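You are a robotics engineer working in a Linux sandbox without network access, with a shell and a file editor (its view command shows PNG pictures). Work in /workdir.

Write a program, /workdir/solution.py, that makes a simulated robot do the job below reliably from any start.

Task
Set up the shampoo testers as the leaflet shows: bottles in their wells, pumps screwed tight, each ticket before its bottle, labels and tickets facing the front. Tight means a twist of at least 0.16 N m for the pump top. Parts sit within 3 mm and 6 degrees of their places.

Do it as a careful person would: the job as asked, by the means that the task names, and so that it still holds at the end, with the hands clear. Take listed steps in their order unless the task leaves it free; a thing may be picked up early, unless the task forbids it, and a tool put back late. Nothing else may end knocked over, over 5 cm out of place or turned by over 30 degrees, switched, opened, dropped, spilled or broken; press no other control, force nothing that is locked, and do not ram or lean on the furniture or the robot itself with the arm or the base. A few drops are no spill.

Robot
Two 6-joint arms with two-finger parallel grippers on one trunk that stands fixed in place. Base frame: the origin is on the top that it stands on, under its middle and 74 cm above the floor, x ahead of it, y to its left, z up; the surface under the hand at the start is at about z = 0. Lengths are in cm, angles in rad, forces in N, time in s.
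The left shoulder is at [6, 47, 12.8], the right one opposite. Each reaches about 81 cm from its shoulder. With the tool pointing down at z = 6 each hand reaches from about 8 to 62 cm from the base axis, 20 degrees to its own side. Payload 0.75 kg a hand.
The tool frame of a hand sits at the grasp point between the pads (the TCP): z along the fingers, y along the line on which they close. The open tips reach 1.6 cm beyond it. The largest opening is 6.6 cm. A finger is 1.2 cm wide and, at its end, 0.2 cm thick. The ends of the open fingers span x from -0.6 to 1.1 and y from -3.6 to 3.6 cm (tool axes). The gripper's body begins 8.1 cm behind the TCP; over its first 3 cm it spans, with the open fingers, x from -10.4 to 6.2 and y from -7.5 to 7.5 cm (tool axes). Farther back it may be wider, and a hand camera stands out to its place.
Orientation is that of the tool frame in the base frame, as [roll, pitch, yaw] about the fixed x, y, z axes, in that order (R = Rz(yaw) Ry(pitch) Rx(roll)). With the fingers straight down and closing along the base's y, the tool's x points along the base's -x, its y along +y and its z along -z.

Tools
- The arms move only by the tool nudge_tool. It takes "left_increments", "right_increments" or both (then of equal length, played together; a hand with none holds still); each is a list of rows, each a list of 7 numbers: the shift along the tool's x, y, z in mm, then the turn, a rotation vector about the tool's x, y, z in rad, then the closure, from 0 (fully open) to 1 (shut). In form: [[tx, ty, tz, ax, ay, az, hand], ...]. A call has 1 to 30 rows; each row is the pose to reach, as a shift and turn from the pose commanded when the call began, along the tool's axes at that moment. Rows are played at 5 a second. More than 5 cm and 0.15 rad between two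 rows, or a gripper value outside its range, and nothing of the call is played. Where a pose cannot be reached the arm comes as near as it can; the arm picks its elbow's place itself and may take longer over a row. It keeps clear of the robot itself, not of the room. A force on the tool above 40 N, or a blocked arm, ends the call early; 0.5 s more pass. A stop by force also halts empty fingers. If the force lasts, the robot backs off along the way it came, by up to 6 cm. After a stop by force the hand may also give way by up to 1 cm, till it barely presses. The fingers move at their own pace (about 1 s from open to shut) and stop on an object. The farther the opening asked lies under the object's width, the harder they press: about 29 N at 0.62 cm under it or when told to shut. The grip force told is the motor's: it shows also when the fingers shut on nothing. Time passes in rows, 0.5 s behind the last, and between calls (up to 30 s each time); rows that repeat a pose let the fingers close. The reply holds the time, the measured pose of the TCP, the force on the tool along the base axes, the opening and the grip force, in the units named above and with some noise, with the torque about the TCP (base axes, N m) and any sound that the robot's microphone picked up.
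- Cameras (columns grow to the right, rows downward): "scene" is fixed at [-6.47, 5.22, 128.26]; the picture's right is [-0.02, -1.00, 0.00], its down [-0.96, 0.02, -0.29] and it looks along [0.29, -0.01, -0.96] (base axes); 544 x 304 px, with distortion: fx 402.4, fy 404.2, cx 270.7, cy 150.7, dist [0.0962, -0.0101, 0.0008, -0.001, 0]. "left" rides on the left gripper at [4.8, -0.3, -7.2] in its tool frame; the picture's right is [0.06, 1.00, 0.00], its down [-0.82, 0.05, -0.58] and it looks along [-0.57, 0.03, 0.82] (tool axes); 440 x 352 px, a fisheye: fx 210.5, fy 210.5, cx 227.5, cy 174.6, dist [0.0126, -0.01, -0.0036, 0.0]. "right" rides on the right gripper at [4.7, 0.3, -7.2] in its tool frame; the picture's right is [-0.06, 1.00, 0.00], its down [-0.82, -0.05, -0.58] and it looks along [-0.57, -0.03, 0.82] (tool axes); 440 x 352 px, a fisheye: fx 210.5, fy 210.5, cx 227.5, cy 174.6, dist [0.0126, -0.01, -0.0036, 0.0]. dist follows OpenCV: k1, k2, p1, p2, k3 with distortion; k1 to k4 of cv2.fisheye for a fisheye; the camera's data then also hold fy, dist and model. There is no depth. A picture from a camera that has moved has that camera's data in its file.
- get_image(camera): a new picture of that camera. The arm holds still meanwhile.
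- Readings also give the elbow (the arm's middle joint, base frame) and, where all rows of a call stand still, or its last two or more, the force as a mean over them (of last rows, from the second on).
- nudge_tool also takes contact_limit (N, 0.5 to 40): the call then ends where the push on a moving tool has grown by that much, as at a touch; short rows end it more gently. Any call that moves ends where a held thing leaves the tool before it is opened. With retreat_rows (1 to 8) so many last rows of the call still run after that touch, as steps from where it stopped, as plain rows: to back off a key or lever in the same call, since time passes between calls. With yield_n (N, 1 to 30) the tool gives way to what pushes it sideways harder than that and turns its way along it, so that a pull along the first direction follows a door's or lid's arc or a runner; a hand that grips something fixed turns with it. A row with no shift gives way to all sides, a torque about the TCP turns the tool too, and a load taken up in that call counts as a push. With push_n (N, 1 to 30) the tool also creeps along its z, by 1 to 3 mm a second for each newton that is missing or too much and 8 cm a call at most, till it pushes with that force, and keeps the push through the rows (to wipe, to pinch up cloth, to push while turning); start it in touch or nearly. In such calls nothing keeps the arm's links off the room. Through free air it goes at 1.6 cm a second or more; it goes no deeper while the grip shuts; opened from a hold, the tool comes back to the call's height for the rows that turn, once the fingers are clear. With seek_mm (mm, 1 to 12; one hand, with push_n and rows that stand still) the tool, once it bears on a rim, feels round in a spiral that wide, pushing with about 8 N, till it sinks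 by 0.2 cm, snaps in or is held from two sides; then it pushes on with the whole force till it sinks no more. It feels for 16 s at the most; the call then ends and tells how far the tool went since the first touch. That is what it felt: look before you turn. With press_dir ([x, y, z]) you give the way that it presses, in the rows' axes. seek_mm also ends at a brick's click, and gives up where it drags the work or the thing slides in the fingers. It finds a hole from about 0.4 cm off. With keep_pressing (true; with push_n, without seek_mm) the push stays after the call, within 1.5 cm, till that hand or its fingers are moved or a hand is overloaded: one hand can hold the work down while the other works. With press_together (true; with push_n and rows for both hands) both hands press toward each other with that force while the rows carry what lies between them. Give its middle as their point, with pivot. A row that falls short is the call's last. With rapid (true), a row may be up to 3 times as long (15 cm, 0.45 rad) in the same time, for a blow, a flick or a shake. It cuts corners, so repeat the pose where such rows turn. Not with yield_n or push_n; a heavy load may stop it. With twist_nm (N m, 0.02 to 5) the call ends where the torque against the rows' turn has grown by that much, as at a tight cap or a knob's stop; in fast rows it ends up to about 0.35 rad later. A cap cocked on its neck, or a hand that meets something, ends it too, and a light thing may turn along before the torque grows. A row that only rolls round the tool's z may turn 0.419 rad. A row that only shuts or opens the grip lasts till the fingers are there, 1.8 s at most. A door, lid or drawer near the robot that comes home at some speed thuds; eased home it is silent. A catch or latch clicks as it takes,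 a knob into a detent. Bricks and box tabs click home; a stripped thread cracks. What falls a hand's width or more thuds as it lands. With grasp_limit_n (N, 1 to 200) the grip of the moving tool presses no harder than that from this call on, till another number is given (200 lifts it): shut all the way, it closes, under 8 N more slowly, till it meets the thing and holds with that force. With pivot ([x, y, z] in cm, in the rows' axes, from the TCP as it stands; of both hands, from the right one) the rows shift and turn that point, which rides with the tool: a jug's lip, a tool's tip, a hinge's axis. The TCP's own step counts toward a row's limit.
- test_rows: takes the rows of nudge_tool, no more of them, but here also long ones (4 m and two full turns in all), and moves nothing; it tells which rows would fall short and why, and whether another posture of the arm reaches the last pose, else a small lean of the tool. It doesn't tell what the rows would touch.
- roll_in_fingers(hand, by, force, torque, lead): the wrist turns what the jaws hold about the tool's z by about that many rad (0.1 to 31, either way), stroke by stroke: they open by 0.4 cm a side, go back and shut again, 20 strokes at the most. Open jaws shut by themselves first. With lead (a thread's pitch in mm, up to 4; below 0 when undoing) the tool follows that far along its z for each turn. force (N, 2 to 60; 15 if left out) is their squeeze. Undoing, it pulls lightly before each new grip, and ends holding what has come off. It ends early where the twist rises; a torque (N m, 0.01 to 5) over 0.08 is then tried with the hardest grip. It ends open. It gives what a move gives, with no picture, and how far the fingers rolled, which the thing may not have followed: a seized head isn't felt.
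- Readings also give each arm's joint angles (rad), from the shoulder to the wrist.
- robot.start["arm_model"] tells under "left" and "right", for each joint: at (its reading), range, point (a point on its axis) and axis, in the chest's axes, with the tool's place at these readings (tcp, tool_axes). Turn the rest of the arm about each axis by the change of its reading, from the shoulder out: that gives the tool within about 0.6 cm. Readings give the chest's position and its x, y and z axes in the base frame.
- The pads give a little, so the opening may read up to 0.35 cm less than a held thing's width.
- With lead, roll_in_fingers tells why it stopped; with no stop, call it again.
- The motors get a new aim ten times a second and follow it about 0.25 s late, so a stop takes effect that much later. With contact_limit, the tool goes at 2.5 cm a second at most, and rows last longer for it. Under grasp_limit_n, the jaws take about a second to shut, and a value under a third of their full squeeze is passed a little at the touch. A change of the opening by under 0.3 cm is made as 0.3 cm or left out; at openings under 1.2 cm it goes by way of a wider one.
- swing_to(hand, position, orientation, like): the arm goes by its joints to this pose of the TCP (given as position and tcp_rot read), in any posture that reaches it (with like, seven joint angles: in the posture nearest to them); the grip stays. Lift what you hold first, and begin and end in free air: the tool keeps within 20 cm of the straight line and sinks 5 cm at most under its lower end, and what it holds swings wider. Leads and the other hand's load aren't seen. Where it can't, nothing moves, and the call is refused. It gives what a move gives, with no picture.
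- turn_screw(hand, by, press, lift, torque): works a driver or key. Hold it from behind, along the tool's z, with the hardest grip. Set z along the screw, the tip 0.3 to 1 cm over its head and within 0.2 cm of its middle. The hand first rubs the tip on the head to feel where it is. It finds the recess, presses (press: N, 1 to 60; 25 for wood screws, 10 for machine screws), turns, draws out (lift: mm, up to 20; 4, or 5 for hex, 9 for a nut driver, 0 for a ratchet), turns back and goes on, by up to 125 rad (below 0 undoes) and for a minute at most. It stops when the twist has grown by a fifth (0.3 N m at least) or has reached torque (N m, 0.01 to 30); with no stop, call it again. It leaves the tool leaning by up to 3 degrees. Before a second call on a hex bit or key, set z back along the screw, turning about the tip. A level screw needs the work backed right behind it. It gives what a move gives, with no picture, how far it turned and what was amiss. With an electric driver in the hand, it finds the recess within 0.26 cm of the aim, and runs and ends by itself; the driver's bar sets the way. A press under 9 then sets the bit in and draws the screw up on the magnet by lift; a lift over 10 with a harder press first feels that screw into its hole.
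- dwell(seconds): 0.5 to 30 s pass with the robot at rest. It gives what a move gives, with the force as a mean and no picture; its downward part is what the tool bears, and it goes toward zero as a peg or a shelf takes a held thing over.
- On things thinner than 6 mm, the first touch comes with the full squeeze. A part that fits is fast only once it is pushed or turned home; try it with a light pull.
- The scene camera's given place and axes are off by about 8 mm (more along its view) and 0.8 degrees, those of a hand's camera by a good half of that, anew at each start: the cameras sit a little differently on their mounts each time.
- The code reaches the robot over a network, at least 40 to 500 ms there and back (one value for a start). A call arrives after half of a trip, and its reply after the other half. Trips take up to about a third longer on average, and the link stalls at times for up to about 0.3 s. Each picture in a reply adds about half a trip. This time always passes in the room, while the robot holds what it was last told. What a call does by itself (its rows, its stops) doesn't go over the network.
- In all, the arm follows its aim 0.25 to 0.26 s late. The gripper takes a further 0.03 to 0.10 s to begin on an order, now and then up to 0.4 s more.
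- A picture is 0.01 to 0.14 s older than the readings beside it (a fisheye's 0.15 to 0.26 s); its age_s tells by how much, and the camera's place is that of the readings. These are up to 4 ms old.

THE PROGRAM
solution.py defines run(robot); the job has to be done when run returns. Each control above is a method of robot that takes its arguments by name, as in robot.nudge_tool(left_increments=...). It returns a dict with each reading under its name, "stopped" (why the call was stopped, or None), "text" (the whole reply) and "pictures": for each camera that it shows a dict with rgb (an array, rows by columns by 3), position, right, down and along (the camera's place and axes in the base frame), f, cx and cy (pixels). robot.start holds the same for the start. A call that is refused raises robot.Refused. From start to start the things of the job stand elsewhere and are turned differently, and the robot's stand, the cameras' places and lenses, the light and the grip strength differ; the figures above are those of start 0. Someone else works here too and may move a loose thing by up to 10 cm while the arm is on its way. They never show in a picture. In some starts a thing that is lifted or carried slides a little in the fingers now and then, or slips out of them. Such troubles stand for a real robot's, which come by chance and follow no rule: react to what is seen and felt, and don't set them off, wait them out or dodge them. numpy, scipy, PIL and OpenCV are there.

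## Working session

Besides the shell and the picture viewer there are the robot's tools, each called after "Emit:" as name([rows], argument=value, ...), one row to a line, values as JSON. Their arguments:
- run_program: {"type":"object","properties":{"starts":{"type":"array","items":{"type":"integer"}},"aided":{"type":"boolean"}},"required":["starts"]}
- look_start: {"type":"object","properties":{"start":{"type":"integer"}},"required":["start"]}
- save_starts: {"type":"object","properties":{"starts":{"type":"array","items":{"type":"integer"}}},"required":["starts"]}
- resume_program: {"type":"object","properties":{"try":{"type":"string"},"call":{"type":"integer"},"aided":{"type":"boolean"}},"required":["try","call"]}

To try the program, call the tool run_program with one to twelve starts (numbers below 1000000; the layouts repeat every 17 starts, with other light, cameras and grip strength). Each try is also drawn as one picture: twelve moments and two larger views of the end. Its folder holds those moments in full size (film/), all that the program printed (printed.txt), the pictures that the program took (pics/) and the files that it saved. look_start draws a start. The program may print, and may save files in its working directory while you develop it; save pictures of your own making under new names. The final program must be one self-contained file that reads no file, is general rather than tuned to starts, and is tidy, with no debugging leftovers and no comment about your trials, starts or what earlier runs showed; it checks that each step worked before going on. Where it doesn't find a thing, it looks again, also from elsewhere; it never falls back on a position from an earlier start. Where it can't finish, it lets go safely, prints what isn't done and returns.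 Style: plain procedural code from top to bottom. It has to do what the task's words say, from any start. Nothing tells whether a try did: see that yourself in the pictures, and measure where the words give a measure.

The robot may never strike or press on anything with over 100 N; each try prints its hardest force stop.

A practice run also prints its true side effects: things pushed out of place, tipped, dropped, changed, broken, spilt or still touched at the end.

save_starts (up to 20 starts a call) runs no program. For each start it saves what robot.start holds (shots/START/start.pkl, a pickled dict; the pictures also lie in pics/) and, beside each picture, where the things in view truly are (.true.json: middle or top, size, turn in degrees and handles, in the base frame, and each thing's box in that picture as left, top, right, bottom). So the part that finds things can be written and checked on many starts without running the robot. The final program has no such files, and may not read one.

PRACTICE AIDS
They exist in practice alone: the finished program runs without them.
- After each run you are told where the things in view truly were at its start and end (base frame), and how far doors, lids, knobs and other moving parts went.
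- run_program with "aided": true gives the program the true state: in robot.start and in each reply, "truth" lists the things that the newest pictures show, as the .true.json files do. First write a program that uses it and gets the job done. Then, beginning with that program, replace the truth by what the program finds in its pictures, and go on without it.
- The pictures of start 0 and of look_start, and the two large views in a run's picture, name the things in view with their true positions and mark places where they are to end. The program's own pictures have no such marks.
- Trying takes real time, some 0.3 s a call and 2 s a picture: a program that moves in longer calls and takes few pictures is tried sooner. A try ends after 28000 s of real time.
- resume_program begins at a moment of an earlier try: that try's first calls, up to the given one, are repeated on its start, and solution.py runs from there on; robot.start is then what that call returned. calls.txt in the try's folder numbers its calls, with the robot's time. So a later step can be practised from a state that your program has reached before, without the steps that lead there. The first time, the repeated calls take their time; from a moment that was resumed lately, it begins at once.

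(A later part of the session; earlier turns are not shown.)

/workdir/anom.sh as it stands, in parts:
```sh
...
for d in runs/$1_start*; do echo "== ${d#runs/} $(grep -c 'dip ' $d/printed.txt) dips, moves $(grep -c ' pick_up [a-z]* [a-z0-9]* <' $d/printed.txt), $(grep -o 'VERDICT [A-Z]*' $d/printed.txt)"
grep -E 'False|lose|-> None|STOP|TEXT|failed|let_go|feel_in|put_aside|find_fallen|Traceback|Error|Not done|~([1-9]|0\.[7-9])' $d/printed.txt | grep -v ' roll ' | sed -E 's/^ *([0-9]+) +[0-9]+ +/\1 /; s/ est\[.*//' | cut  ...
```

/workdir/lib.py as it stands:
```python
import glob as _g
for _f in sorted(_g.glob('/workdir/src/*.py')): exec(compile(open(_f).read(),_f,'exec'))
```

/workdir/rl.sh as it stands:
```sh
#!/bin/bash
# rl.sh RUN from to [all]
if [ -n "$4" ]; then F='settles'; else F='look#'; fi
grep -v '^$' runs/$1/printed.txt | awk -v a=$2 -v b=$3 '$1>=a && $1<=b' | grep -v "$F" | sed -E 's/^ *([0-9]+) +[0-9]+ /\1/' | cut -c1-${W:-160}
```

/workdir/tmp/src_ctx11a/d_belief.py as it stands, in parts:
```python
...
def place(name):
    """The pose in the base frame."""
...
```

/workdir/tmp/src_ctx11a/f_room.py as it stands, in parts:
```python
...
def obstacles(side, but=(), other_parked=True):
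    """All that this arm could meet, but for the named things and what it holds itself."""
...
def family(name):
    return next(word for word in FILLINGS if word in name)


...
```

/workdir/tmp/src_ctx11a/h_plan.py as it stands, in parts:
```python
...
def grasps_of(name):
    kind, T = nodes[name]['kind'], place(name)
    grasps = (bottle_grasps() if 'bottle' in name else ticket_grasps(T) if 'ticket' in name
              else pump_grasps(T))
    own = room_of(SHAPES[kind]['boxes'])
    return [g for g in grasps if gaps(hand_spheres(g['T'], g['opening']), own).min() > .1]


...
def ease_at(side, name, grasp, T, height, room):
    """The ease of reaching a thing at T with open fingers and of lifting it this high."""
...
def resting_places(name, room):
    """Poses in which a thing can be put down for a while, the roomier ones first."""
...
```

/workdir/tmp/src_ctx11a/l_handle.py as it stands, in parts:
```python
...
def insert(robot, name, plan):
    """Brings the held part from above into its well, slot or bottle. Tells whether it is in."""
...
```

Emit:
run_program(starts=[125,126,127,128,129,130], aided=true)

```text
start 125: the program ran to its end; ended at 1367 s after 530 calls; force stops 0; side effects: none; picture: runs/057_start125/film.png
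truly, at the start (base frame, cm): tester stand middle [35.8, 10.6, 1.7], turned -101.0 degrees; wild fig tester middle [34.4, 32.9, 5.3], turned -74.0 degrees; wild fig ticket middle [20.4, 9.0, 3.1], turned -95.0 degrees; olive leaf tester middle [47.2, 30.7, 5.3], turned -95.0 degrees; olive leaf ticket middle [19.9, 1.6, 3.1], turned -95.0 degrees; almond tester middle [17.5, 30.5, 5.3], turned -17.0 degrees; almond ticket middle [21.0, 16.5, 3.1], turned -95.0 degrees; pump top middle [13.4, -1.3, 1.3], turned -148.0 degrees; pump top middle [45.8, -24.9, 1.3], turned 156.0 degrees; pump top middle [59.3, -24.3, 1.3], turned -109.0 degrees; ticket rest middle [20.4, 9.0, 1.1], turned -95.0 degrees; pump holder middle [44.2, -15.8, 4.9], turned -89.0 degrees; lane divider middle [36.5, 47.0, 5.9], turned 0.0 degrees; leaflet middle [64.5, 11.6, 13.3], turned -87.0 degrees; divider rest middle [36.5, 47.0, 1.5], turned 0.0 degrees; new bud box middle [36.8, 58.2, 3.8], turned -93.0 degrees
truly, at the end (base frame, cm): tester stand middle [35.8, 10.6, 1.7], turned -101.0 degrees; wild fig tester middle [39.3, 19.5, 6.1], turned -100.0 degrees; wild fig ticket middle [24.8, 0.4, 0.2], turned 79.0 degrees; olive leaf tester middle [37.4, 10.2, 6.1], turned -101.0 degrees; olive leaf ticket middle [31.2, 11.3, 4.2], turned -101.0 degrees; almond tester middle [35.8, 0.8, 6.1], turned -101.0 degrees; almond ticket middle [17.1, -16.5, 0.2], turned -145.0 degrees; pump top middle [13.4, -1.3, 1.2], turned -148.0 degrees; pump top middle [45.8, -24.9, 1.3], turned 156.0 degrees; pump top middle [59.3, -24.3, 1.3], turned -109.0 degrees; lane divider middle [36.5, 47.0, 5.9], turned 0.0 degrees; new bud box middle [28.0, 58.2, 3.8], turned 86.0 degrees; divider rest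 middle [36.5, 47.0, 1.5], turned 0.0 degrees; new bud box middle [36.8, 58.2, 3.8], turned -93.0 degrees; new bud box middle [45.6, 58.2, 3.8], turned -82.0 degrees; pump holder middle [44.2, -15.8, 4.9], turned -89.0 degrees
lmond ticket [0. 0.] unclear
 483  1224    look#96 stand:93/70 almond t:81/36 
 483  1224    find_label almond ticket [0. 0.] unclear
 483  1224   study -> False 
 483  1224   confirm almond ticket -> False (36s)
 525  1325   recheck_fixtures  -> None 
 525  1325   find_fallen almond ticket True 0.86 [ 18.23 -18.73   0.15] [-0.56  0.83 -0.03] (42s)
 525  1325   study almond ticket
 528  1361    look#97 stand:71/45 almond t:96/51~0.4,5 
 528  1361    find_label almond ticket [ 0.   -0.43] ok
 528  1361   confirm almond ticket -> True (43s)
 528  1361   locate almond ticket -> True (84s)
 528  1361   plan_move almond ticket stand -> None 
 528  1361  put_in_place -> False 
 528  1361  RESULT almond ticket False
VERDICT FAIL 1366s 530 calls fb 0.1/1/0 ft 22.4/-180/90! fp None! ob 0.1/0/0 ot 0.2/0/0 op None! ab 0.2/0/0 at 22.7/-44/90! ap None!
settles 23 err pct [0.12 0.13 0.15 0.24] calls 1.0 {'left': array([ 5., 11.,  7.,  1.,  2.,  6.]), 'right': array([ 4., 11.,  9.,  2.,  3.,  6.])}

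start 126: the program ran to its end; ended at 730 s after 321 calls; force stops 0; side effects: none; picture: runs/057_start126/film.png
truly, at the start (base frame, cm): tester stand middle [34.3, 19.7, 1.7], turned -93.0 degrees; wild fig tester middle [36.6, 46.1, 5.3], turned -89.0 degrees; wild fig ticket middle [18.6, 21.7, 3.1], turned -109.0 degrees; olive leaf tester middle [49.8, 43.4, 5.3], turned -86.0 degrees; olive leaf ticket middle [16.1, 14.6, 3.1], turned -109.0 degrees; almond tester middle [23.9, 40.5, 5.3], turned -12.0 degrees; almond ticket middle [21.0, 28.8, 3.1], turned -109.0 degrees; pump top middle [14.7, -4.1, 1.3], turned 7.0 degrees; pump top middle [28.4, -13.5, 1.3], turned -131.0 degrees; pump top middle [49.2, 21.3, 1.3], turned -18.0 degrees; lane divider middle [36.5, 57.0, 5.9], turned 0.0 degrees; divider rest middle [36.5, 57.0, 1.5], turned 0.0 degrees; new bud box middle [36.8, 68.2, 3.8], turned -93.0 degrees; new bud box middle [28.0, 68.2, 3.8], turned 86.0 degrees; new bud box middle [45.6, 68.2, 3.8], turned -82.0 degrees; ticket rest middle [18.6, 21.7, 1.1], turned -109.0 degrees
truly, at the end (base frame, cm): tester stand middle [34.3, 19.7, 1.7], turned -93.0 degrees; wild fig tester middle [36.7, 29.0, 6.1], turned -93.0 degrees; wild fig ticket middle [30.3, 29.5, 4.2], turned -93.0 degrees; olive leaf tester middle [44.1, 49.3, 2.2], turned -35.0 degrees; olive leaf ticket middle [29.8, 20.0, 4.2], turned -93.0 degrees; almond tester middle [35.6, 10.1, 6.1], turned -94.0 degrees; almond ticket middle [14.4, 7.8, 1.3], turned 69.0 degrees; pump top middle [14.7, -4.1, 1.3], turned 7.0 degrees; pump top middle [28.4, -13.5, 1.3], turned -131.0 degrees; pump top middle [49.2, 21.3, 1.3], turned -18.0 degrees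; lane divider middle [36.3, 57.5, 5.9], turned 4.0 degrees; divider rest middle [36.4, 57.5, 1.5], turned 4.0 degrees; new bud box middle [28.0, 68.2, 3.8], turned 86.0 degrees; ticket rest middle [18.3, 21.9, 1.1], turned -110.0 degrees; new bud box middle [36.8, 68.2, 3.8], turned -93.0 degrees; new bud box middle [45.6, 68.2, 3.8], turned -82.0 degrees
  652   let_go left 1.70
 300   655    lose almond ticket -> None 
 304   661   look#59 stand:79/193 
 307   667   look#60 stand:84/149 
 310   674   look#61 stand:84/147 
 313   680   look#62 stand:88/139 
 316   688   look#63 stand:74/150 
 316   688   recheck_fixtures  -> None 
 316   688   find_fallen almond ticket True 0.92 [16.95  6.79  1.28] [-0.94  0.35 -0.02] (52s)
 316   688   study almond ticket
 319   723    look#64 almond t:97/46 
 319   723    find_label almond ticket [ 0.   -0.49] ok
 319   723   confirm almond ticket -> True (53s)
 319   723   locate almond ticket -> True (55s)
 319   723   plan_move almond ticket stand -> None 
 319   723  put_in_place -> False 
 319   723  RESULT almond ticket False
VERDICT FAIL 730s 321 calls fb 0.2/0/0 ft 0.2/0/0 fp None! ob 31.0/58/90! ot 0.2/0/3 op None! ab 0.1/-1/0 at 15.3/162/90! ap None!
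settles 19 err pct [0.1  0.15 0.19 0.22] calls 0.6 {'left': array([5., 9., 7., 3., 2., 6.]), 'right': array([ 4., 11.,  9.,  2.,  3.,  6.])}

start 127: the program ran to its end; ended at 1052 s after 465 calls; force stops 0; side effects: none; picture: runs/057_start127/film.png
truly, at the start (base frame, cm): tester stand middle [34.8, 10.4, 1.7], turned -85.0 degrees; wild fig tester middle [33.8, 36.8, 5.3], turned -95.0 degrees; wild fig ticket middle [21.4, 6.4, 3.1], turned -95.0 degrees; olive leaf tester middle [45.5, 34.5, 5.3], turned -135.0 degrees; olive leaf ticket middle [20.7, -1.1, 3.1], turned -95.0 degrees; almond tester middle [20.8, 28.7, 5.3], turned 118.0 degrees; almond ticket middle [22.0, 13.9, 3.1], turned -95.0 degrees; pump top middle [28.8, -19.1, 1.3], turned -95.0 degrees; pump top middle [37.7, -8.6, 1.8], turned -51.0 degrees; pump top middle [45.0, -17.1, 1.3], turned 11.0 degrees; pump holder middle [37.7, -12.9, 4.9], turned -85.0 degrees; ticket rest middle [21.4, 6.4, 1.1], turned -95.0 degrees; lane divider middle [36.5, 47.0, 5.9], turned 0.0 degrees; divider rest middle [36.5, 47.0, 1.5], turned 0.0 degrees; leaflet middle [65.5, 9.8, 13.3], turned -86.0 degrees; new bud box middle [36.8, 58.2, 3.8], turned -93.0 degrees
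truly, at the end (base frame, cm): tester stand middle [34.8, 10.4, 1.7], turned -85.0 degrees; wild fig tester middle [35.9, 19.9, 6.1], turned -85.0 degrees; wild fig ticket middle [29.4, 19.5, 4.2], turned -85.0 degrees; olive leaf tester middle [36.5, 10.5, 6.1], turned -85.0 degrees; olive leaf ticket middle [30.2, 10.0, 4.2], turned -85.0 degrees; almond tester middle [37.4, 1.0, 6.1], turned -85.0 degrees; almond ticket middle [12.8, -20.8, 0.2], turned -136.0 degrees; pump top middle [28.8, -19.1, 1.3], turned -95.0 degrees; pump top middle [37.7, -8.6, 1.8], turned -51.0 degrees; pump top middle [45.0, -17.1, 1.3], turned 11.0 degrees; lane divider middle [36.5, 47.0, 5.9], turned 0.0 degrees; new bud box middle [28.0, 58.2, 3.8], turned 86.0 degrees; divider rest middle [36.5, 47.0, 1.5], turned 0.0 degrees; new bud box middle [36.8, 58.2, 3.8], turned -93.0 degrees; new bud box middle [45.6, 58.2, 3.8], turned -82.0 degrees; pump holder middle [37.7, -12.9, 4.9], turned -85.0 degrees
mond ticket [0. 0.] unclear
 419   921    look#86 stand:84/115 almond t:96/31~0.3,6 
 419   921    find_label almond ticket [0. 0.] unclear
 419   921   study -> False 
 419   921   confirm almond ticket -> False (27s)
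 460  1012   recheck_fixtures  -> None 
 460  1012   find_fallen almond ticket True 0.92 [ 10.96 -18.83  -0.03] [ 0.68 -0.73  0.07] (32s)
 460  1012   study almond ticket
 463  1047    look#87 stand:68/48 almond t:94/50~0.2,4 
 463  1047    find_label almond ticket [ 0.   -0.38] ok
 463  1047   confirm almond ticket -> True (32s)
 463  1047   locate almond ticket -> True (65s)
 463  1047   plan_move almond ticket stand -> None 
 463  1047  put_in_place -> False 
 463  1047  RESULT almond ticket False
VERDICT FAIL 1052s 465 calls fb 0.2/0/0 ft 0.1/0/0 fp None! ob 0.1/0/0 ot 0.0/0/1 op None! ab 0.1/0/0 at 28.3/-51/90! ap None!
settles 24 err pct [0.1  0.12 0.17 0.29] calls 1.2 {'left': array([ 5., 10.,  6.,  2.,  3.,  5.]), 'right': array([ 4., 11.,  9.,  2.,  3.,  6.])}

start 128: the program ran to its end; ended at 878 s after 362 calls; force stops 0; side effects: none; picture: runs/057_start128/film.png
truly, at the start (base frame, cm): tester stand middle [30.7, 18.4, 1.7], turned -97.0 degrees; wild fig tester middle [28.4, 46.9, 5.3], turned -95.0 degrees; wild fig ticket middle [13.2, 21.1, 3.1], turned -67.0 degrees; olive leaf tester middle [43.3, 40.7, 5.3], turned -147.0 degrees; olive leaf ticket middle [16.2, 14.3, 3.1], turned -67.0 degrees; almond tester middle [19.5, 44.0, 5.3], turned -25.0 degrees; almond ticket middle [10.3, 28.0, 3.1], turned -67.0 degrees; pump top middle [24.7, 3.8, 2.0], turned 62.0 degrees; pump top middle [39.0, 4.2, 1.3], turned 103.0 degrees; pump top middle [42.1, -11.0, 1.3], turned -38.0 degrees; lane divider middle [31.5, 57.0, 5.9], turned 0.0 degrees; divider rest middle [31.5, 57.0, 1.5], turned 0.0 degrees; new bud box middle [31.8, 68.2, 3.8], turned -93.0 degrees; new bud box middle [40.6, 68.2, 3.8], turned -82.0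 degrees; new bud box middle [23.0, 68.2, 3.8], turned 86.0 degrees; ticket rest middle [13.2, 21.1, 1.1], turned -67.0 degrees
truly, at the end (base frame, cm): tester stand middle [30.7, 18.4, 1.7], turned -97.0 degrees; wild fig tester middle [33.6, 27.7, 6.1], turned -97.0 degrees; wild fig ticket middle [27.2, 28.3, 4.2], turned -97.0 degrees; olive leaf tester middle [32.6, 18.2, 6.1], turned -96.0 degrees; olive leaf ticket middle [27.5, 18.1, 3.6], turned -92.0 degrees; almond tester middle [31.4, 8.8, 6.1], turned -97.0 degrees; almond ticket middle [22.3, 29.2, 0.2], turned -11.0 degrees; pump top middle [24.8, 3.8, 2.0], turned 62.0 degrees; pump top middle [39.0, 4.2, 1.3], turned 103.0 degrees; pump top middle [42.1, -11.0, 1.3], turned -38.0 degrees; lane divider middle [31.5, 57.0, 5.9], turned 0.0 degrees; divider rest middle [31.5, 57.0, 1.5], turned 0.0 degrees; new bud box middle [31.8, 68.2, 3.8], turned -93.0 degrees; ticket rest middle [13.2, 21.2, 1.1], turned -67.0 degrees; new bud box middle [40.6, 68.2, 3.8], turned -82.0 degrees
139 
 351   816   recheck_fixtures  -> None 
 351   816   find_fallen almond ticket True 0.93 [23.11 31.53  0.13] [-0.19 -0.98 -0.01] (42s)
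 351   816   study almond ticket
 354   854    look#70 stand:75/92 almond t:95/50~0.2,3 
 354   854    find_label almond ticket [ 0.   -0.17] unclear
 357   862    look#71 stand:37/122! almond t:64/51 
 357   862    find_label almond ticket [ 0.  -0.2] unclear
 360   870    look#72 stand:79/152 almond t:98/57 
 360   870    find_label almond ticket [ 0.   -0.26] ok
 360   870   confirm almond ticket -> True (44s)
 360   870   locate almond ticket -> True (46s)
 360   870   plan_move almond ticket stand -> None 
 360   870  put_in_place -> False 
 360   870  RESULT almond ticket False
VERDICT FAIL 877s 362 calls fb 0.1/0/0 ft 0.1/0/0 fp None! ob 0.2/1/0 ot 1.8/5/90! op None! ab 0.1/0/0 at 20.2/86/90! ap None!
settles 22 err pct [0.12 0.15 0.21 0.26] calls 1.1 {'left': array([5., 9., 8., 3., 2., 6.]), 'right': array([ 4., 11.,  9.,  2.,  3.,  6.])}

start 129: the program ran to its end; ended at 778 s after 358 calls; force stops 0; side effects: none; picture: runs/057_start129/film.png
truly, at the start (base frame, cm): tester stand middle [41.9, 19.2, 1.7], turned -78.0 degrees; wild fig tester middle [36.1, 41.3, 5.3], turned -106.0 degrees; wild fig ticket middle [19.9, 21.2, 3.1], turned -89.0 degrees; olive leaf tester middle [46.9, 42.1, 5.3], turned -116.0 degrees; olive leaf ticket middle [20.0, 13.7, 3.1], turned -89.0 degrees; almond tester middle [26.6, 44.1, 5.3], turned -33.0 degrees; almond ticket middle [19.7, 28.7, 3.1], turned -89.0 degrees; pump top middle [22.3, -0.7, 1.6], turned 6.0 degrees; pump top middle [36.2, -14.3, 1.3], turned 116.0 degrees; pump top middle [15.4, 10.3, 1.9], turned -92.0 degrees; ticket rest middle [19.9, 21.2, 1.1], turned -89.0 degrees; lane divider middle [36.5, 57.0, 5.9], turned 0.0 degrees; divider rest middle [36.5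, 57.0, 1.5], turned 0.0 degrees; leaflet middle [63.7, 17.6, 13.3], turned -89.0 degrees; pump holder middle [32.8, -2.1, 4.9], turned -89.0 degrees; new bud box middle [28.0, 68.2, 3.8], turned 86.0 degrees
truly, at the end (base frame, cm): tester stand middle [41.9, 19.2, 1.7], turned -78.0 degrees; wild fig tester middle [41.6, 28.9, 6.1], turned -78.0 degrees; wild fig ticket middle [35.4, 27.5, 4.2], turned -78.0 degrees; olive leaf tester middle [50.0, 50.4, 2.2], turned -116.0 degrees; olive leaf ticket middle [26.9, 22.6, 0.2], turned -85.0 degrees; almond tester middle [45.7, 10.2, 6.1], turned -78.0 degrees; almond ticket middle [39.4, 9.0, 4.2], turned -78.0 degrees; pump top middle [22.3, -0.7, 1.6], turned 6.0 degrees; pump top middle [36.2, -14.3, 1.3], turned 116.0 degrees; pump top middle [15.3, 10.4, 1.9], turned -91.0 degrees; lane divider middle [36.5, 57.0, 5.9], turned 0.0 degrees; divider rest middle [36.5, 57.0, 1.5], turned 0.0 degrees; new bud box middle [28.0, 68.2, 3.8], turned 86.0 degrees; ticket rest middle [19.7, 21.4, 1.1], turned -89.0 degrees; new bud box middle [36.8, 68.2, 3.8], turned -93.0 degrees; new bud box middle [45.6, 68.2, 3.8], turned -82.0 degrees
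 9.72 -5.38  4.2 ] tilt 1 yaw -78.0
 332   702   put_down -> False 
 332   702   let_go left 1.70
 334   705    lose almond ticket -> None 
 339   716   look#68 stand:82/193 
 342   721   look#69 stand:93/152 
 346   731   look#70 stand:83/128 
 350   740   look#71 stand:85/167 
 353   747   look#72 stand:86/233 
 353   747   recheck_fixtures  -> None 
 353   747   find_fallen almond ticket True 0.86 [39.98  9.43  1.72] [0.02 0.01 1.  ] (20s)
 353   747   study almond ticket
 356   774    look#73 stand:82/120 almond t:93/32 
 356   774    find_label almond ticket [ 0.48 -0.44] ok
 356   774   confirm almond ticket -> True (20s)
 356   774   locate almond ticket -> True (23s)
 356   774  RESULT almond ticket True
VERDICT FAIL 778s 358 calls fb 0.1/0/0 ft 0.0/0/2 fp None! ob 31.7/-38/90! ot 12.0/-7/90! op None! ab 0.1/0/0 at 0.1/0/0 ap None!
settles 20 err pct [0.1  0.13 0.16 0.26] calls 0.6 {'left': array([ 4., 12.,  8.,  1.,  3.,  6.]), 'right': array([ 4., 11.,  9.,  2.,  3.,  6.])}

start 130: the program ran to its end; ended at 735 s after 344 calls; force stops 0; side effects: none; picture: runs/057_start130/film.png
truly, at the start (base frame, cm): tester stand middle [36.9, 10.2, 1.7], turned -98.0 degrees; wild fig tester middle [36.1, 33.2, 5.3], turned -93.0 degrees; wild fig ticket middle [20.7, 17.3, 3.1], turned -110.0 degrees; olive leaf tester middle [44.0, 34.9, 5.3], turned -126.0 degrees; olive leaf ticket middle [18.2, 10.3, 3.1], turned -110.0 degrees; almond tester middle [17.0, 36.3, 5.3], turned -43.0 degrees; almond ticket middle [23.2, 24.4, 3.1], turned -110.0 degrees; pump top middle [46.0, -23.4, 1.3], turned -77.0 degrees; pump top middle [21.8, -19.7, 1.2], turned 106.0 degrees; pump top middle [46.2, -10.6, 1.3], turned -98.0 degrees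; pump holder middle [34.6, -13.2, 4.9], turned -98.0 degrees; ticket rest middle [20.7, 17.3, 1.1], turned -110.0 degrees; lane divider middle [36.5, 52.0, 5.9], turned 0.0 degrees; divider rest middle [36.5, 52.0, 1.5], turned 0.0 degrees; leaflet middle [64.2, 22.9, 13.3], turned -85.0 degrees; new bud box middle [36.8, 63.2, 3.8], turned -93.0 degrees
truly, at the end (base frame, cm): tester stand middle [36.9, 10.2, 1.7], turned -98.0 degrees; wild fig tester middle [39.9, 19.3, 6.1], turned -98.0 degrees; wild fig ticket middle [33.7, 20.3, 4.2], turned -98.0 degrees; olive leaf tester middle [38.6, 10.0, 6.1], turned -98.0 degrees; olive leaf ticket middle [32.4, 10.7, 4.2], turned -98.0 degrees; almond tester middle [37.4, 0.4, 6.1], turned -98.0 degrees; almond ticket middle [24.1, 13.3, 0.2], turned -110.0 degrees; pump top middle [46.0, -23.4, 1.3], turned -77.0 degrees; pump top middle [21.8, -19.7, 1.2], turned 106.0 degrees; pump top middle [46.2, -10.6, 1.3], turned -98.0 degrees; lane divider middle [36.5, 52.0, 5.9], turned 0.0 degrees; new bud box middle [28.0, 63.2, 3.8], turned 86.0 degrees; divider rest middle [36.5, 52.0, 1.5], turned 0.0 degrees; new bud box middle [36.8, 63.2, 3.8], turned -93.0 degrees; ticket rest middle [20.5, 17.5, 1.1], turned -109.0 degrees; new bud box middle [45.6, 63.2, 3.8], turned -82.0 degrees
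 1.70
 322   659    lose almond ticket -> None 
 326   665   look#62 stand:62/96! 
 329   671   look#63 stand:86/113 
 332   677   look#64 stand:73/147 
 336   687   look#65 stand:69/144 
 339   694   look#66 stand:59/69! 
 339   694   recheck_fixtures  -> None 
 339   694   find_fallen almond ticket True 0.95 [26.84 12.27  0.19] [-0.94  0.34 -0.03] (44s)
 339   694   study almond ticket
 342   730    look#67 stand:80/80 almond t:97/50~0.2,2 
 342   730    find_label almond ticket [ 0.   -0.41] ok
 342   730   confirm almond ticket -> True (45s)
 342   730   locate almond ticket -> True (47s)
 342   730   plan_move almond ticket stand -> None 
 342   730  put_in_place -> False 
 342   730  RESULT almond ticket False
VERDICT FAIL 735s 344 calls fb 0.1/0/0 ft 0.1/0/0 fp None! ob 0.1/0/0 ot 0.2/0/3 op None! ab 0.2/0/0 at 14.3/-12/90! ap None!
settles 21 err pct [0.09 0.1  0.15 0.15] calls 0.7 {'left': array([ 6., 10.,  6.,  2.,  3.,  6.]), 'right': array([ 4., 11.,  9.,  2.,  3.,  6.])}
```

```bash
cd /workdir; for d in runs/057_start*; do echo "== $d"; grep -E 'DROP|RESULT|find_fallen|plan_move.*None|study -> False|let_go|STOP' $d/printed.txt | grep -v 'RESULT.*bottle True' | sed -E 's/^ *([0-9]+) +[0-9]+ +/\1 /' | cut -c1-140 | grep -v let_go; done
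```

```text
== runs/057_start125
221 DROP almond bottle from [-16.69 -21.96   4.38] to [-16.62 -21.67   5.3 ] tilt 0 yaw -15.0
240 find_fallen almond bottle True 0.90 [17.16 31.09 -0.04] [0.01 0.01 1.  ] (43s)
293 DROP fig ticket from [-2.3  -7.98 24.18] to [11.95 -8.71  0.2 ] tilt 90 yaw 79.0
313 find_fallen fig ticket True 0.76 [27.11 -0.21  0.25] [-0.98  0.2  -0.01] (11s)
316 plan_move fig ticket stand -> None 
316 RESULT fig ticket False
344 DROP olive ticket from [-0.16 -4.68  3.73] to [ 0.03 -4.47  4.2 ] tilt 0 yaw -101.0
365 find_fallen olive ticket True 0.84 [30.88 11.34  1.75] [ 0.03 -0.    1.  ] (36s)
368 RESULT olive ticket True
385 DROP almond ticket from [  0.95 -11.85  19.84] to [ 29.99 -13.09   0.2 ] tilt 90 yaw -145.0
403 find_fallen almond ticket False 0.33 (49s)
431 find_fallen almond ticket True 0.61 [19.85  9.62 -2.45] [ 0.42 -0.03  0.9 ] (27s)
459 study -> False 
483 study -> False 
525 find_fallen almond ticket True 0.86 [ 18.23 -18.73   0.15] [-0.56  0.83 -0.03] (42s)
528 plan_move almond ticket stand -> None 
528 RESULT almond ticket False
== runs/057_start126
143 DROP olive bottle from [-23.89  13.43   3.73] to [-30.23   7.84   2.2 ] tilt 90 yaw -35.0
162 find_fallen olive bottle True 0.72 [47.27 44.94  2.28] [-0.56  0.83  0.01] (33s)
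166 plan_move olive bottle stand -> None 
166 RESULT olive bottle False
216 DROP fig ticket from [-9.7  -4.82  8.6 ] to [-9.68 -4.8   4.2 ] tilt 1 yaw -93.0
235 find_fallen fig ticket True 0.78 [30.31 29.47  1.72] [ 0.04 -0.    1.  ] (17s)
238 RESULT fig ticket True
275 DROP olive ticket from [-0.07 -4.68  2.58] to [-0.17 -4.85  4.2 ] tilt 0 yaw -93.0
280 RESULT olive ticket True
298 DROP almond ticket from [ 3.54 -5.42 22.42] to [ 12.91 -19.42   1.3 ] tilt 90 yaw 69.0
316 find_fallen almond ticket True 0.92 [16.95  6.79  1.28] [-0.94  0.35 -0.02] (52s)
319 plan_move almond ticket stand -> None 
319 RESULT almond ticket False
== runs/057_start127
117 DROP fig bottle from [-25.82   1.1    3.91] to [-18.88  -0.1    3.4 ] tilt 76 yaw -96.0
135 find_fallen fig bottle True 0.69 [33.44 34.44  2.  ] [-0.1  -0.96  0.25] (40s)
256 DROP fig ticket from [-9.49 -4.47  4.63] to [-9.43 -4.59  4.2 ] tilt 0 yaw -85.0
279 find_fallen fig ticket True 0.77 [29.27 19.61  1.67] [0.02 0.01 1.  ] (2s)
283 RESULT fig ticket True
317 DROP olive ticket from [-0.14 -4.69  3.43] to [ 0.09 -4.59  4.2 ] tilt 0 yaw -85.0
343 find_fallen olive ticket True 0.84 [30.17 10.12  1.72] [-0.02 -0.    1.  ] (17s)
347 RESULT olive ticket True
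365 DROP almond ticket from [ -1.51 -10.32  24.6 ] to [ 29.4  -24.48   0.2 ] tilt 90 yaw -136.0
384 find_fallen almond ticket True 0.50 [13.78 -2.17  7.97] [-0.86 -0.51  0.04] (21s)
393 study -> False 
419 study -> False 
460 find_fallen almond ticket True 0.92 [ 10.96 -18.83  -0.03] [ 0.68 -0.73  0.07] (32s)
463 plan_move almond ticket stand -> None 
463 RESULT almond ticket False
== runs/057_start128
148 DROP olive bottle from [-23.7    9.68   2.14] to [-23.35   9.18   5.3 ] tilt 0 yaw -151.0
166 find_fallen olive bottle True 0.79 [43.27 40.23  0.09] [-0.   -0.01  1.  ] (34s)
253 DROP fig ticket from [-9.8  -4.82  4.48] to [-9.92 -5.28  6.  ] tilt 0 yaw -97.0
273 find_fallen fig ticket True 0.79 [27.55 28.06  1.63] [ 0.03 -0.    1.  ] (15s)
276 RESULT fig ticket True
294 DROP olive ticket from [ 0.95 -6.01  5.61] to [ 0.45 -3.59  3.6 ] tilt 90 yaw -92.0
313 find_fallen olive ticket True 0.90 [25.24 17.93  3.57] [ 1.   -0.03  0.03] (16s)
316 plan_move olive ticket stand -> None 
316 RESULT olive ticket False
333 DROP almond ticket from [  1.03 -15.04   6.13] to [ -9.98 -10.03   0.2 ] tilt 90 yaw -11.0
351 find_fallen almond ticket True 0.93 [23.11 31.53  0.13] [-0.19 -0.98 -0.01] (42s)
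360 plan_move almond ticket stand -> None 
360 RESULT almond ticket False
== runs/057_start129
147 STOP nudge_tool stopped in row 5 (left hand): the held thing left the tool; the commanded pose is now the measured one
152 DROP olive bottle from [-20.9    9.32  12.35] to [-28.25  14.29   2.2 ] tilt 90 yaw -116.0
170 find_fallen olive bottle True 0.67 [48.19 46.26  2.23] [ 0.38  0.92 -0.03] (44s)
173 plan_move olive bottle stand -> None 
173 RESULT olive bottle False
237 DROP fig ticket from [-9.54 -4.63  2.65] to [-9.14 -5.22  4.2 ] tilt 1 yaw -78.0
262 find_fallen fig ticket True 0.77 [35.71 27.86  1.68] [0.05 0.02 1.  ] (1s)
265 RESULT fig ticket True
283 DROP olive ticket from [  1.08 -17.69   4.12] to [ -6.36 -14.49   0.2 ] tilt 90 yaw -85.0
303 find_fallen olive ticket True 0.87 [24.73 22.65  0.25] [0.99 0.1  0.01] (15s)
306 plan_move olive ticket stand -> None 
306 RESULT olive ticket False
330 DROP almond ticket from [ 9.57 -4.77  3.65] to [ 9.72 -5.38  4.2 ] tilt 1 yaw -78.0
353 find_fallen almond ticket True 0.86 [39.98  9.43  1.72] [0.02 0.01 1.  ] (20s)
356 RESULT almond ticket True
== runs/057_start130
118 DROP fig bottle from [-9.56  1.59  7.02] to [-9.46  1.26  6.1 ] tilt 0 yaw -98.0
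137 find_fallen fig bottle True 0.74 [40.17 19.14  0.81] [0.02 0.02 1.  ] (45s)
234 DROP fig ticket from [-9.5  -4.64  1.54] to [-9.61 -5.06  4.2 ] tilt 0 yaw -98.0
239 RESULT fig ticket True
273 DROP olive ticket from [-0.13 -4.73  3.28] to [ 0.07 -5.03  4.2 ] tilt 3 yaw -98.0
299 find_fallen olive ticket True 0.75 [32.62 10.73  1.72] [ 0.08 -0.01  1.  ] (1s)
303 RESULT olive ticket True
320 DROP almond ticket from [ -7.91 -12.58  10.02] to [ -1.3  -13.56   0.2 ] tilt 90 yaw -110.0
339 find_fallen almond ticket True 0.95 [26.84 12.27  0.19] [-0.94  0.34 -0.03] (44s)
342 plan_move almond ticket stand -> None 
342 RESULT almond ticket False
```

```bash
cd /workdir && cat > p3.py <<'E'
import sys,pickle,glob,time
sys.path.insert(0,'/workdir')
import lib
from lib import *
np.set_printoptions(precision=2,suppress=True,linewidth=180)
CASES=[('125',316),('125',528),('126',319),('127',463),('128',316),('128',360),('129',306),('130',342),('126',166),('129',173)]
def load(s,n,run='057'):
    n,a,b,c,extra=pickle.load(open(f'runs/{run}_start{s}/cp_plan{n}.pkl','rb')); nodes.clear(); nodes.update(a); belief.clear(); belief.update(b); hands.clear(); hands.update(c); return extra
if __name__=='__main__':
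  for s,n in CASES:
    e=load(s,n); name=e['name']; T=place(name); G=grasps_of(name); rooms={side:obstacles(side,[name]) for side in MIRROR}
    picks=[(side,g) for side in MIRROR for g in G if ease_at(side,name,g,T,LIFT[family(name)],rooms[side])]
    R=resting_places(name,rooms['left'])
    puts=[(side,g) for side in MIRROR for g in G if not g['final'] and any(ease_at(side,name,g,X,LIFT[family(name)],rooms[side]) for X in R)] if 'ticket' in name else []
    print(s,n,name,T[:3,3],'up',T[:3,2],'faceup',-T[2,1].round(1),'grasps',len(G),sum(not g['final'] for g in G),'picks',len(picks),'rest places',len(R),'puts',len(puts))
E
python p3.py; W=150 ./rl.sh 057_start129 135 153 all
```

```text
125 316 olive ticket [19.58  1.43  0.51] up [ 0.06 -0.01  1.  ] faceup 0.1 grasps 42 0 picks 44 rest places 4 puts 0
125 528 almond ticket [ 18.48 -18.79  -0.14] up [-0.56  0.83  0.01] faceup -1.0 grasps 48 6 picks 0 rest places 6 puts 5
126 319 almond ticket [16.93  6.77  1.16] up [-0.93  0.36 -0.01] faceup -0.9 grasps 48 6 picks 0 rest places 6 puts 5
127 463 almond ticket [ 10.97 -18.66  -0.19] up [ 0.69 -0.72  0.03] faceup -1.0 grasps 48 6 picks 0 rest places 6 puts 6
128 316 almond ticket [10.57 27.77  0.49] up [-0. -0.  1.] faceup -0.0 grasps 42 0 picks 18 rest places 6 puts 0
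128 360 almond ticket [23.12 31.59  0.04] up [-0.18 -0.98  0.03] faceup -1.0 grasps 48 6 picks 0 rest places 6 puts 5
129 306 almond ticket [20.09 28.82  0.5 ] up [ 0.01 -0.    1.  ] faceup 0.0 grasps 42 0 picks 34 rest places 6 puts 0
130 342 almond ticket [26.88 12.39  0.08] up [-0.94  0.34 -0.01] faceup -1.0 grasps 48 6 picks 0 rest places 6 puts 5
126 166 almond bottle [24.02 40.51 -0.  ] up [ 0. -0.  1.] faceup -0.0 grasps 72 0 picks 28 rest places 1408 puts 0
129 173 almond bottle [26.83 44.53 -0.  ] up [0. 0. 1.] faceup 0.0 grasps 72 0 picks 38 rest places 1508 puts 0
138   look#24 stand:91/171 olive bo:92/89 
141   look#25 stand:92/158 olive bo:90/96 
146   look#26 stand:97/67 olive bo:88/85~0.2,0 
146  put_down olive bottle <left tilt0 w4.3 c0.0 final>
147   STOP nudge_tool stopped in row 5 (left hand): the held thing left the tool; the commanded pose is now the measured one
152   DROP olive bottle from [-20.9    9.32  12.35] to [-28.25  14.29   2.2 ] tilt 90 yaw -116.0
152   go_to failed left [44.16 19.99 13.4 ] q [ 0.61  0.4   1.33  0.    1.42 -0.73]
152  put_down -> False 
152  let_go left 6.20
```

```bash
cd /workdir && cat src/d_belief.py; sed -n 100,146p src/b_shapes.py
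```

```text
# ---------------------------------------------------------------- what the robot believes
# Hands, cameras and things form a tree of poses, kept up to date by one Kalman filter. It also
# learns how far the joints' readings and the cameras' mounts are off.

nodes = {}
belief = {}
FIXED = 1e-4


def spread(shift_cm, turn_deg):
    """A covariance from standard deviations, given as one value or one for each axis."""
    return np.diag(np.r_[np.ones(3) * shift_cm, np.ones(3) * rad(turn_deg)] ** 2)


def loose_on_top(name_or_pose, shift_cm, turn_deg):
    """The covariance, in its own frame, of a thing that may slide and turn on a level top."""
    T = place(name_or_pose) if isinstance(name_or_pose, str) else name_or_pose
    A = adjoint(pose(T[:3, :3].T))
    return A @ spread((shift_cm, shift_cm, FIXED), (FIXED, FIXED, turn_deg)) @ A.T


def add_node(name, T, covariance, parent=None, kind=None):
    if name not in nodes:
        first = len(belief['P'])
        belief['P'] = np.pad(belief['P'], (0, 6))
        nodes[name] = dict(slot=slice(first, first + 6))
    node, P = nodes[name], belief['P']
    node.update(T=T, parent=parent, kind=kind)
    P[node['slot']], P[:, node['slot']] = 0, 0
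    P[node['slot'], node['slot']] = covariance


def forget(name):
    if name in nodes:
        nodes[name]['kind'] = None


def things():
    return [name for name, node in nodes.items() if node['kind']]


def true_joints(side):
    node = nodes[side + ' arm']
    return node['read'] + node['offsets']


def place(name):
    """The pose in the base frame."""
    if name is None:
        return np.eye(4)
    node = nodes[name]
    if 'offsets' in node:
        return forward(node['side'], true_joints(node['side']))
    return place(node['parent']) @ node['T']


def relative(name, to):
    return inv(place(to)) @ place(name)


def sensitivity(name):
    """How the pose in the base frame follows each number of the filter."""
    if name is None:
        return np.zeros((6, len(belief['P'])))
    node = nodes[name]
    S = sensitivity(node['parent'])
    if 'offsets' in node:
        _, axes, points = links(node['side'], true_joints(node['side']))
        S[:, node['slot']] = np.c_[np.cross(points, axes), axes].T
    else:
        S[:, node['slot']] = adjoint(place(name))
    return S


def relative_sensitivity(name, to):
    return inv(adjoint(place(name))) @ (sensitivity(name) - sensitivity(to))


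def uncertainty(name, to=None):
    B = relative_sensitivity(name, to)
    return B @ belief['P'] @ B.T + 1e-12 * np.eye(6)


def loosen(name, covariance):
    slot = nodes[name]['slot']
    belief['P'][slot, slot] += covariance


def attach(name, parent, covariance):
    """From now on the thing moves with this parent."""
    node, F = nodes[name], np.eye(len(belief['P']))
    F[node['slot']] = relative_sensitivity(name, parent)
    node.update(T=relative(name, parent), parent=parent)
    belief['P'] = F @ belief['P'] @ F.T
    loosen(name, covariance)


def accept(name, to, T, covariance):
    """Takes in a better pose T of one node in the frame of another, with its covariance."""
    B, before = relative_sensitivity(name, to), uncertainty(name, to)
    gain = belief['P'] @ B.T @ inv(before)
    for _ in range(3):
        change = gain @ pose_step(inv(relative(name, to)) @ T)
        for node in nodes.values():
            if 'offsets' in node:
                node['offsets'] = node['offsets'] + change[node['slot']]
            else:
                node['T'] = node['T'] @ step_pose(change[node['slot']])
    P = belief['P'] - gain @ (before - covariance) @ gain.T
    belief['P'] = (P + P.T) / 2


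HAND_PLAY = spread(0.05, 0.12)


def reading(reply, side):
    R = Rotation.from_euler('xyz', reply[side + '_tcp_rot']).as_matrix()
    return pose(R, reply[side + '_position'])


def take_readings(reply):
    """Notes where the hands are now; a hand's own small play is new after a longer move."""
    belief['reply'] = reply
    for side in MIRROR:
        arm, hand, P = nodes[side + ' arm'], nodes[side], belief['P']
        before = place(side)
        joints = inverse(side, reading(reply, side))
        if np.isnan(joints[0]):
            joints = np.delete(reply[side + '_joint angles'], 2)
        arm.update(read=joints, opening=reply[side + '_opening'])
        distance, angle = apart(before, place(side))
        keep = 0.95 * np.exp(-distance / 8 - angle / 0.4)
        hand['T'] = step_pose(keep * pose_step(hand['T']))
        P[hand['slot']] *= keep
        P[:, hand['slot']] *= keep
        loosen(side, (1 - keep ** 2) * HAND_PLAY)


def camera_pose(picture):
    axes = np.array([picture['right'], picture['down'], picture['along']]).T
    return pose(Rotation.from_matrix(axes).as_matrix(), picture['position'])


def begin_belief(start):
    nodes.clear()
    belief.update(P=np.zeros((0, 0)), clutter=[], failed=[], screwed={}, tight=set(),
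                  random=np.random.default_rng(0))
    add_node('scene camera', camera_pose(start['pictures']['scene']), spread((.8, .8, 1.5), .8))
    for side in MIRROR:
        add_node(side + ' arm', None, np.diag(rad([.8, .5, .6, 2.2, 1.8, 2.6]) ** 2))
        nodes[side + ' arm'].update(side=side, offsets=np.zeros(6),
                                    read=np.delete(start[side + '_joint angles'], 2))
        add_node(side, np.eye(4), HAND_PLAY, side + ' arm')
        mount = inv(reading(start, side)) @ camera_pose(start['pictures'][side])
        add_node(side + ' camera', mount, spread((.3, .3, .7), .4), side)
    take_readings(start)

LEAFLET_FACE = pose(rx(rad(62)), (0, -9.65, 0))


def make_shapes():
    places = (-1, 0, 1)
    shapes = {
        'stand': shape(
            [block(14.5, 6.2, 0, STAND_TOP, DARKER)]
            + [marking(rectangle(2.36, 2.36, STAND_TOP, k * WELL_PITCH, WELL_Y), DARKER)
               for k in places]
            + [marking(rectangle(3.16, .24, STAND_TOP, k * WELL_PITCH, SLOT_Y), DARKER)
               for k in places]),
        'rest': shape([block(12, 1.97, 0, 2.2, HUES['almond'])]),
        'holder': shape(
            [block(4, 11.4, 0, .4, WHITER), block(2.2, 11.4, 9.4, 9.8, WHITER)]
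            + [block(2.2, .2, .4, 9.4, WHITER, y=y) for y in (-11.2, 11.2)]
            + [marking(circle(.6, 9.8, y=k * 7.55), DARKER) for k in places]),
        'leaflet': shape([solid([rectangle(21, 15, z, y=15) for z in (-.2, 0)], WHITER,
                                LEAFLET_FACE, spacing=1)])}
    shapes['leaflet']['boxes'] += [(shift(0, 2.7, 6), np.array([21, 7, 6]), 0)]
    axis = [solid([circle(.13, TUBE_TIP), circle(.22, -8.05), circle(.22, -1.9)], WHITER),
            solid([circle(.22, -2.05), circle(.36, -1.89), circle(.48, -1.6), circle(.48, .05)], WHITER),
            solid([circle(COLLAR_RADIUS, 0), circle(COLLAR_RADIUS, 1.8), circle(1.48, 1.9)], WHITER),
            solid([circle(1.15, 2.24), circle(1.15, 3.13), circle(.95, 3.3)], WHITER)]
    nozzle = [solid([ring(.33, .33, .15, z, n=3) for z in (1, 2.9)], WHITER,
                    pose(rx(np.pi / 2), (0, 0, 2.9)))]
    details = [marking(circle(1.15, 0), DARKER, pose(rx(np.pi))), rim(COLLAR_RADIUS, 0, 1),
               rim(1.56, 1.86, -1), rim(1.15, 2.24, 1)]
    shapes.update({'pump': shape(axis + nozzle + details), 'pump axis': shape(axis),
                   'nozzle': shape(nozzle)})
    for name, hue in HUES.items():
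        bottle = [solid([ring(2.1, 2.1, 1, 0), ring(2.21, 2.21, 1.1, .25),
                         ring(2.21, 2.21, 1.1, 8.5), ring(2.11, 2.11, 1, 8.75),
                         ring(1.24, 1.24, 1.19, 9.65)], hue),
                  solid([circle(1.05, 9.4), circle(1.05, BOTTLE_TOP)], hue),
                  marking(circle(.78, BOTTLE_TOP), DARKER),
                  marking(rectangle(1.43, 2.71, 0, y=5.81), -hue, front_face(-2.22))]
        ticket = [block(3, .15, 0, TICKET_TOP, hue, spacing=.2),
                  *[marking([[x, -.15, TICKET_TOP], [x, .15, TICKET_TOP]], LIGHTER) for x in (-3, 3)],
                  marking(rectangle(2.35, 1.03, 0, y=3.48), -hue, front_face(-.16))]
        shapes[name + ' bottle'], shapes[name + ' body'] = shape(bottle), shape(bottle[:-1])
        shapes[name + ' ticket'], shapes[name + ' card'] = shape(ticket), shape(ticket[:-1])
    return shapes


SHAPES = make_shapes()
```

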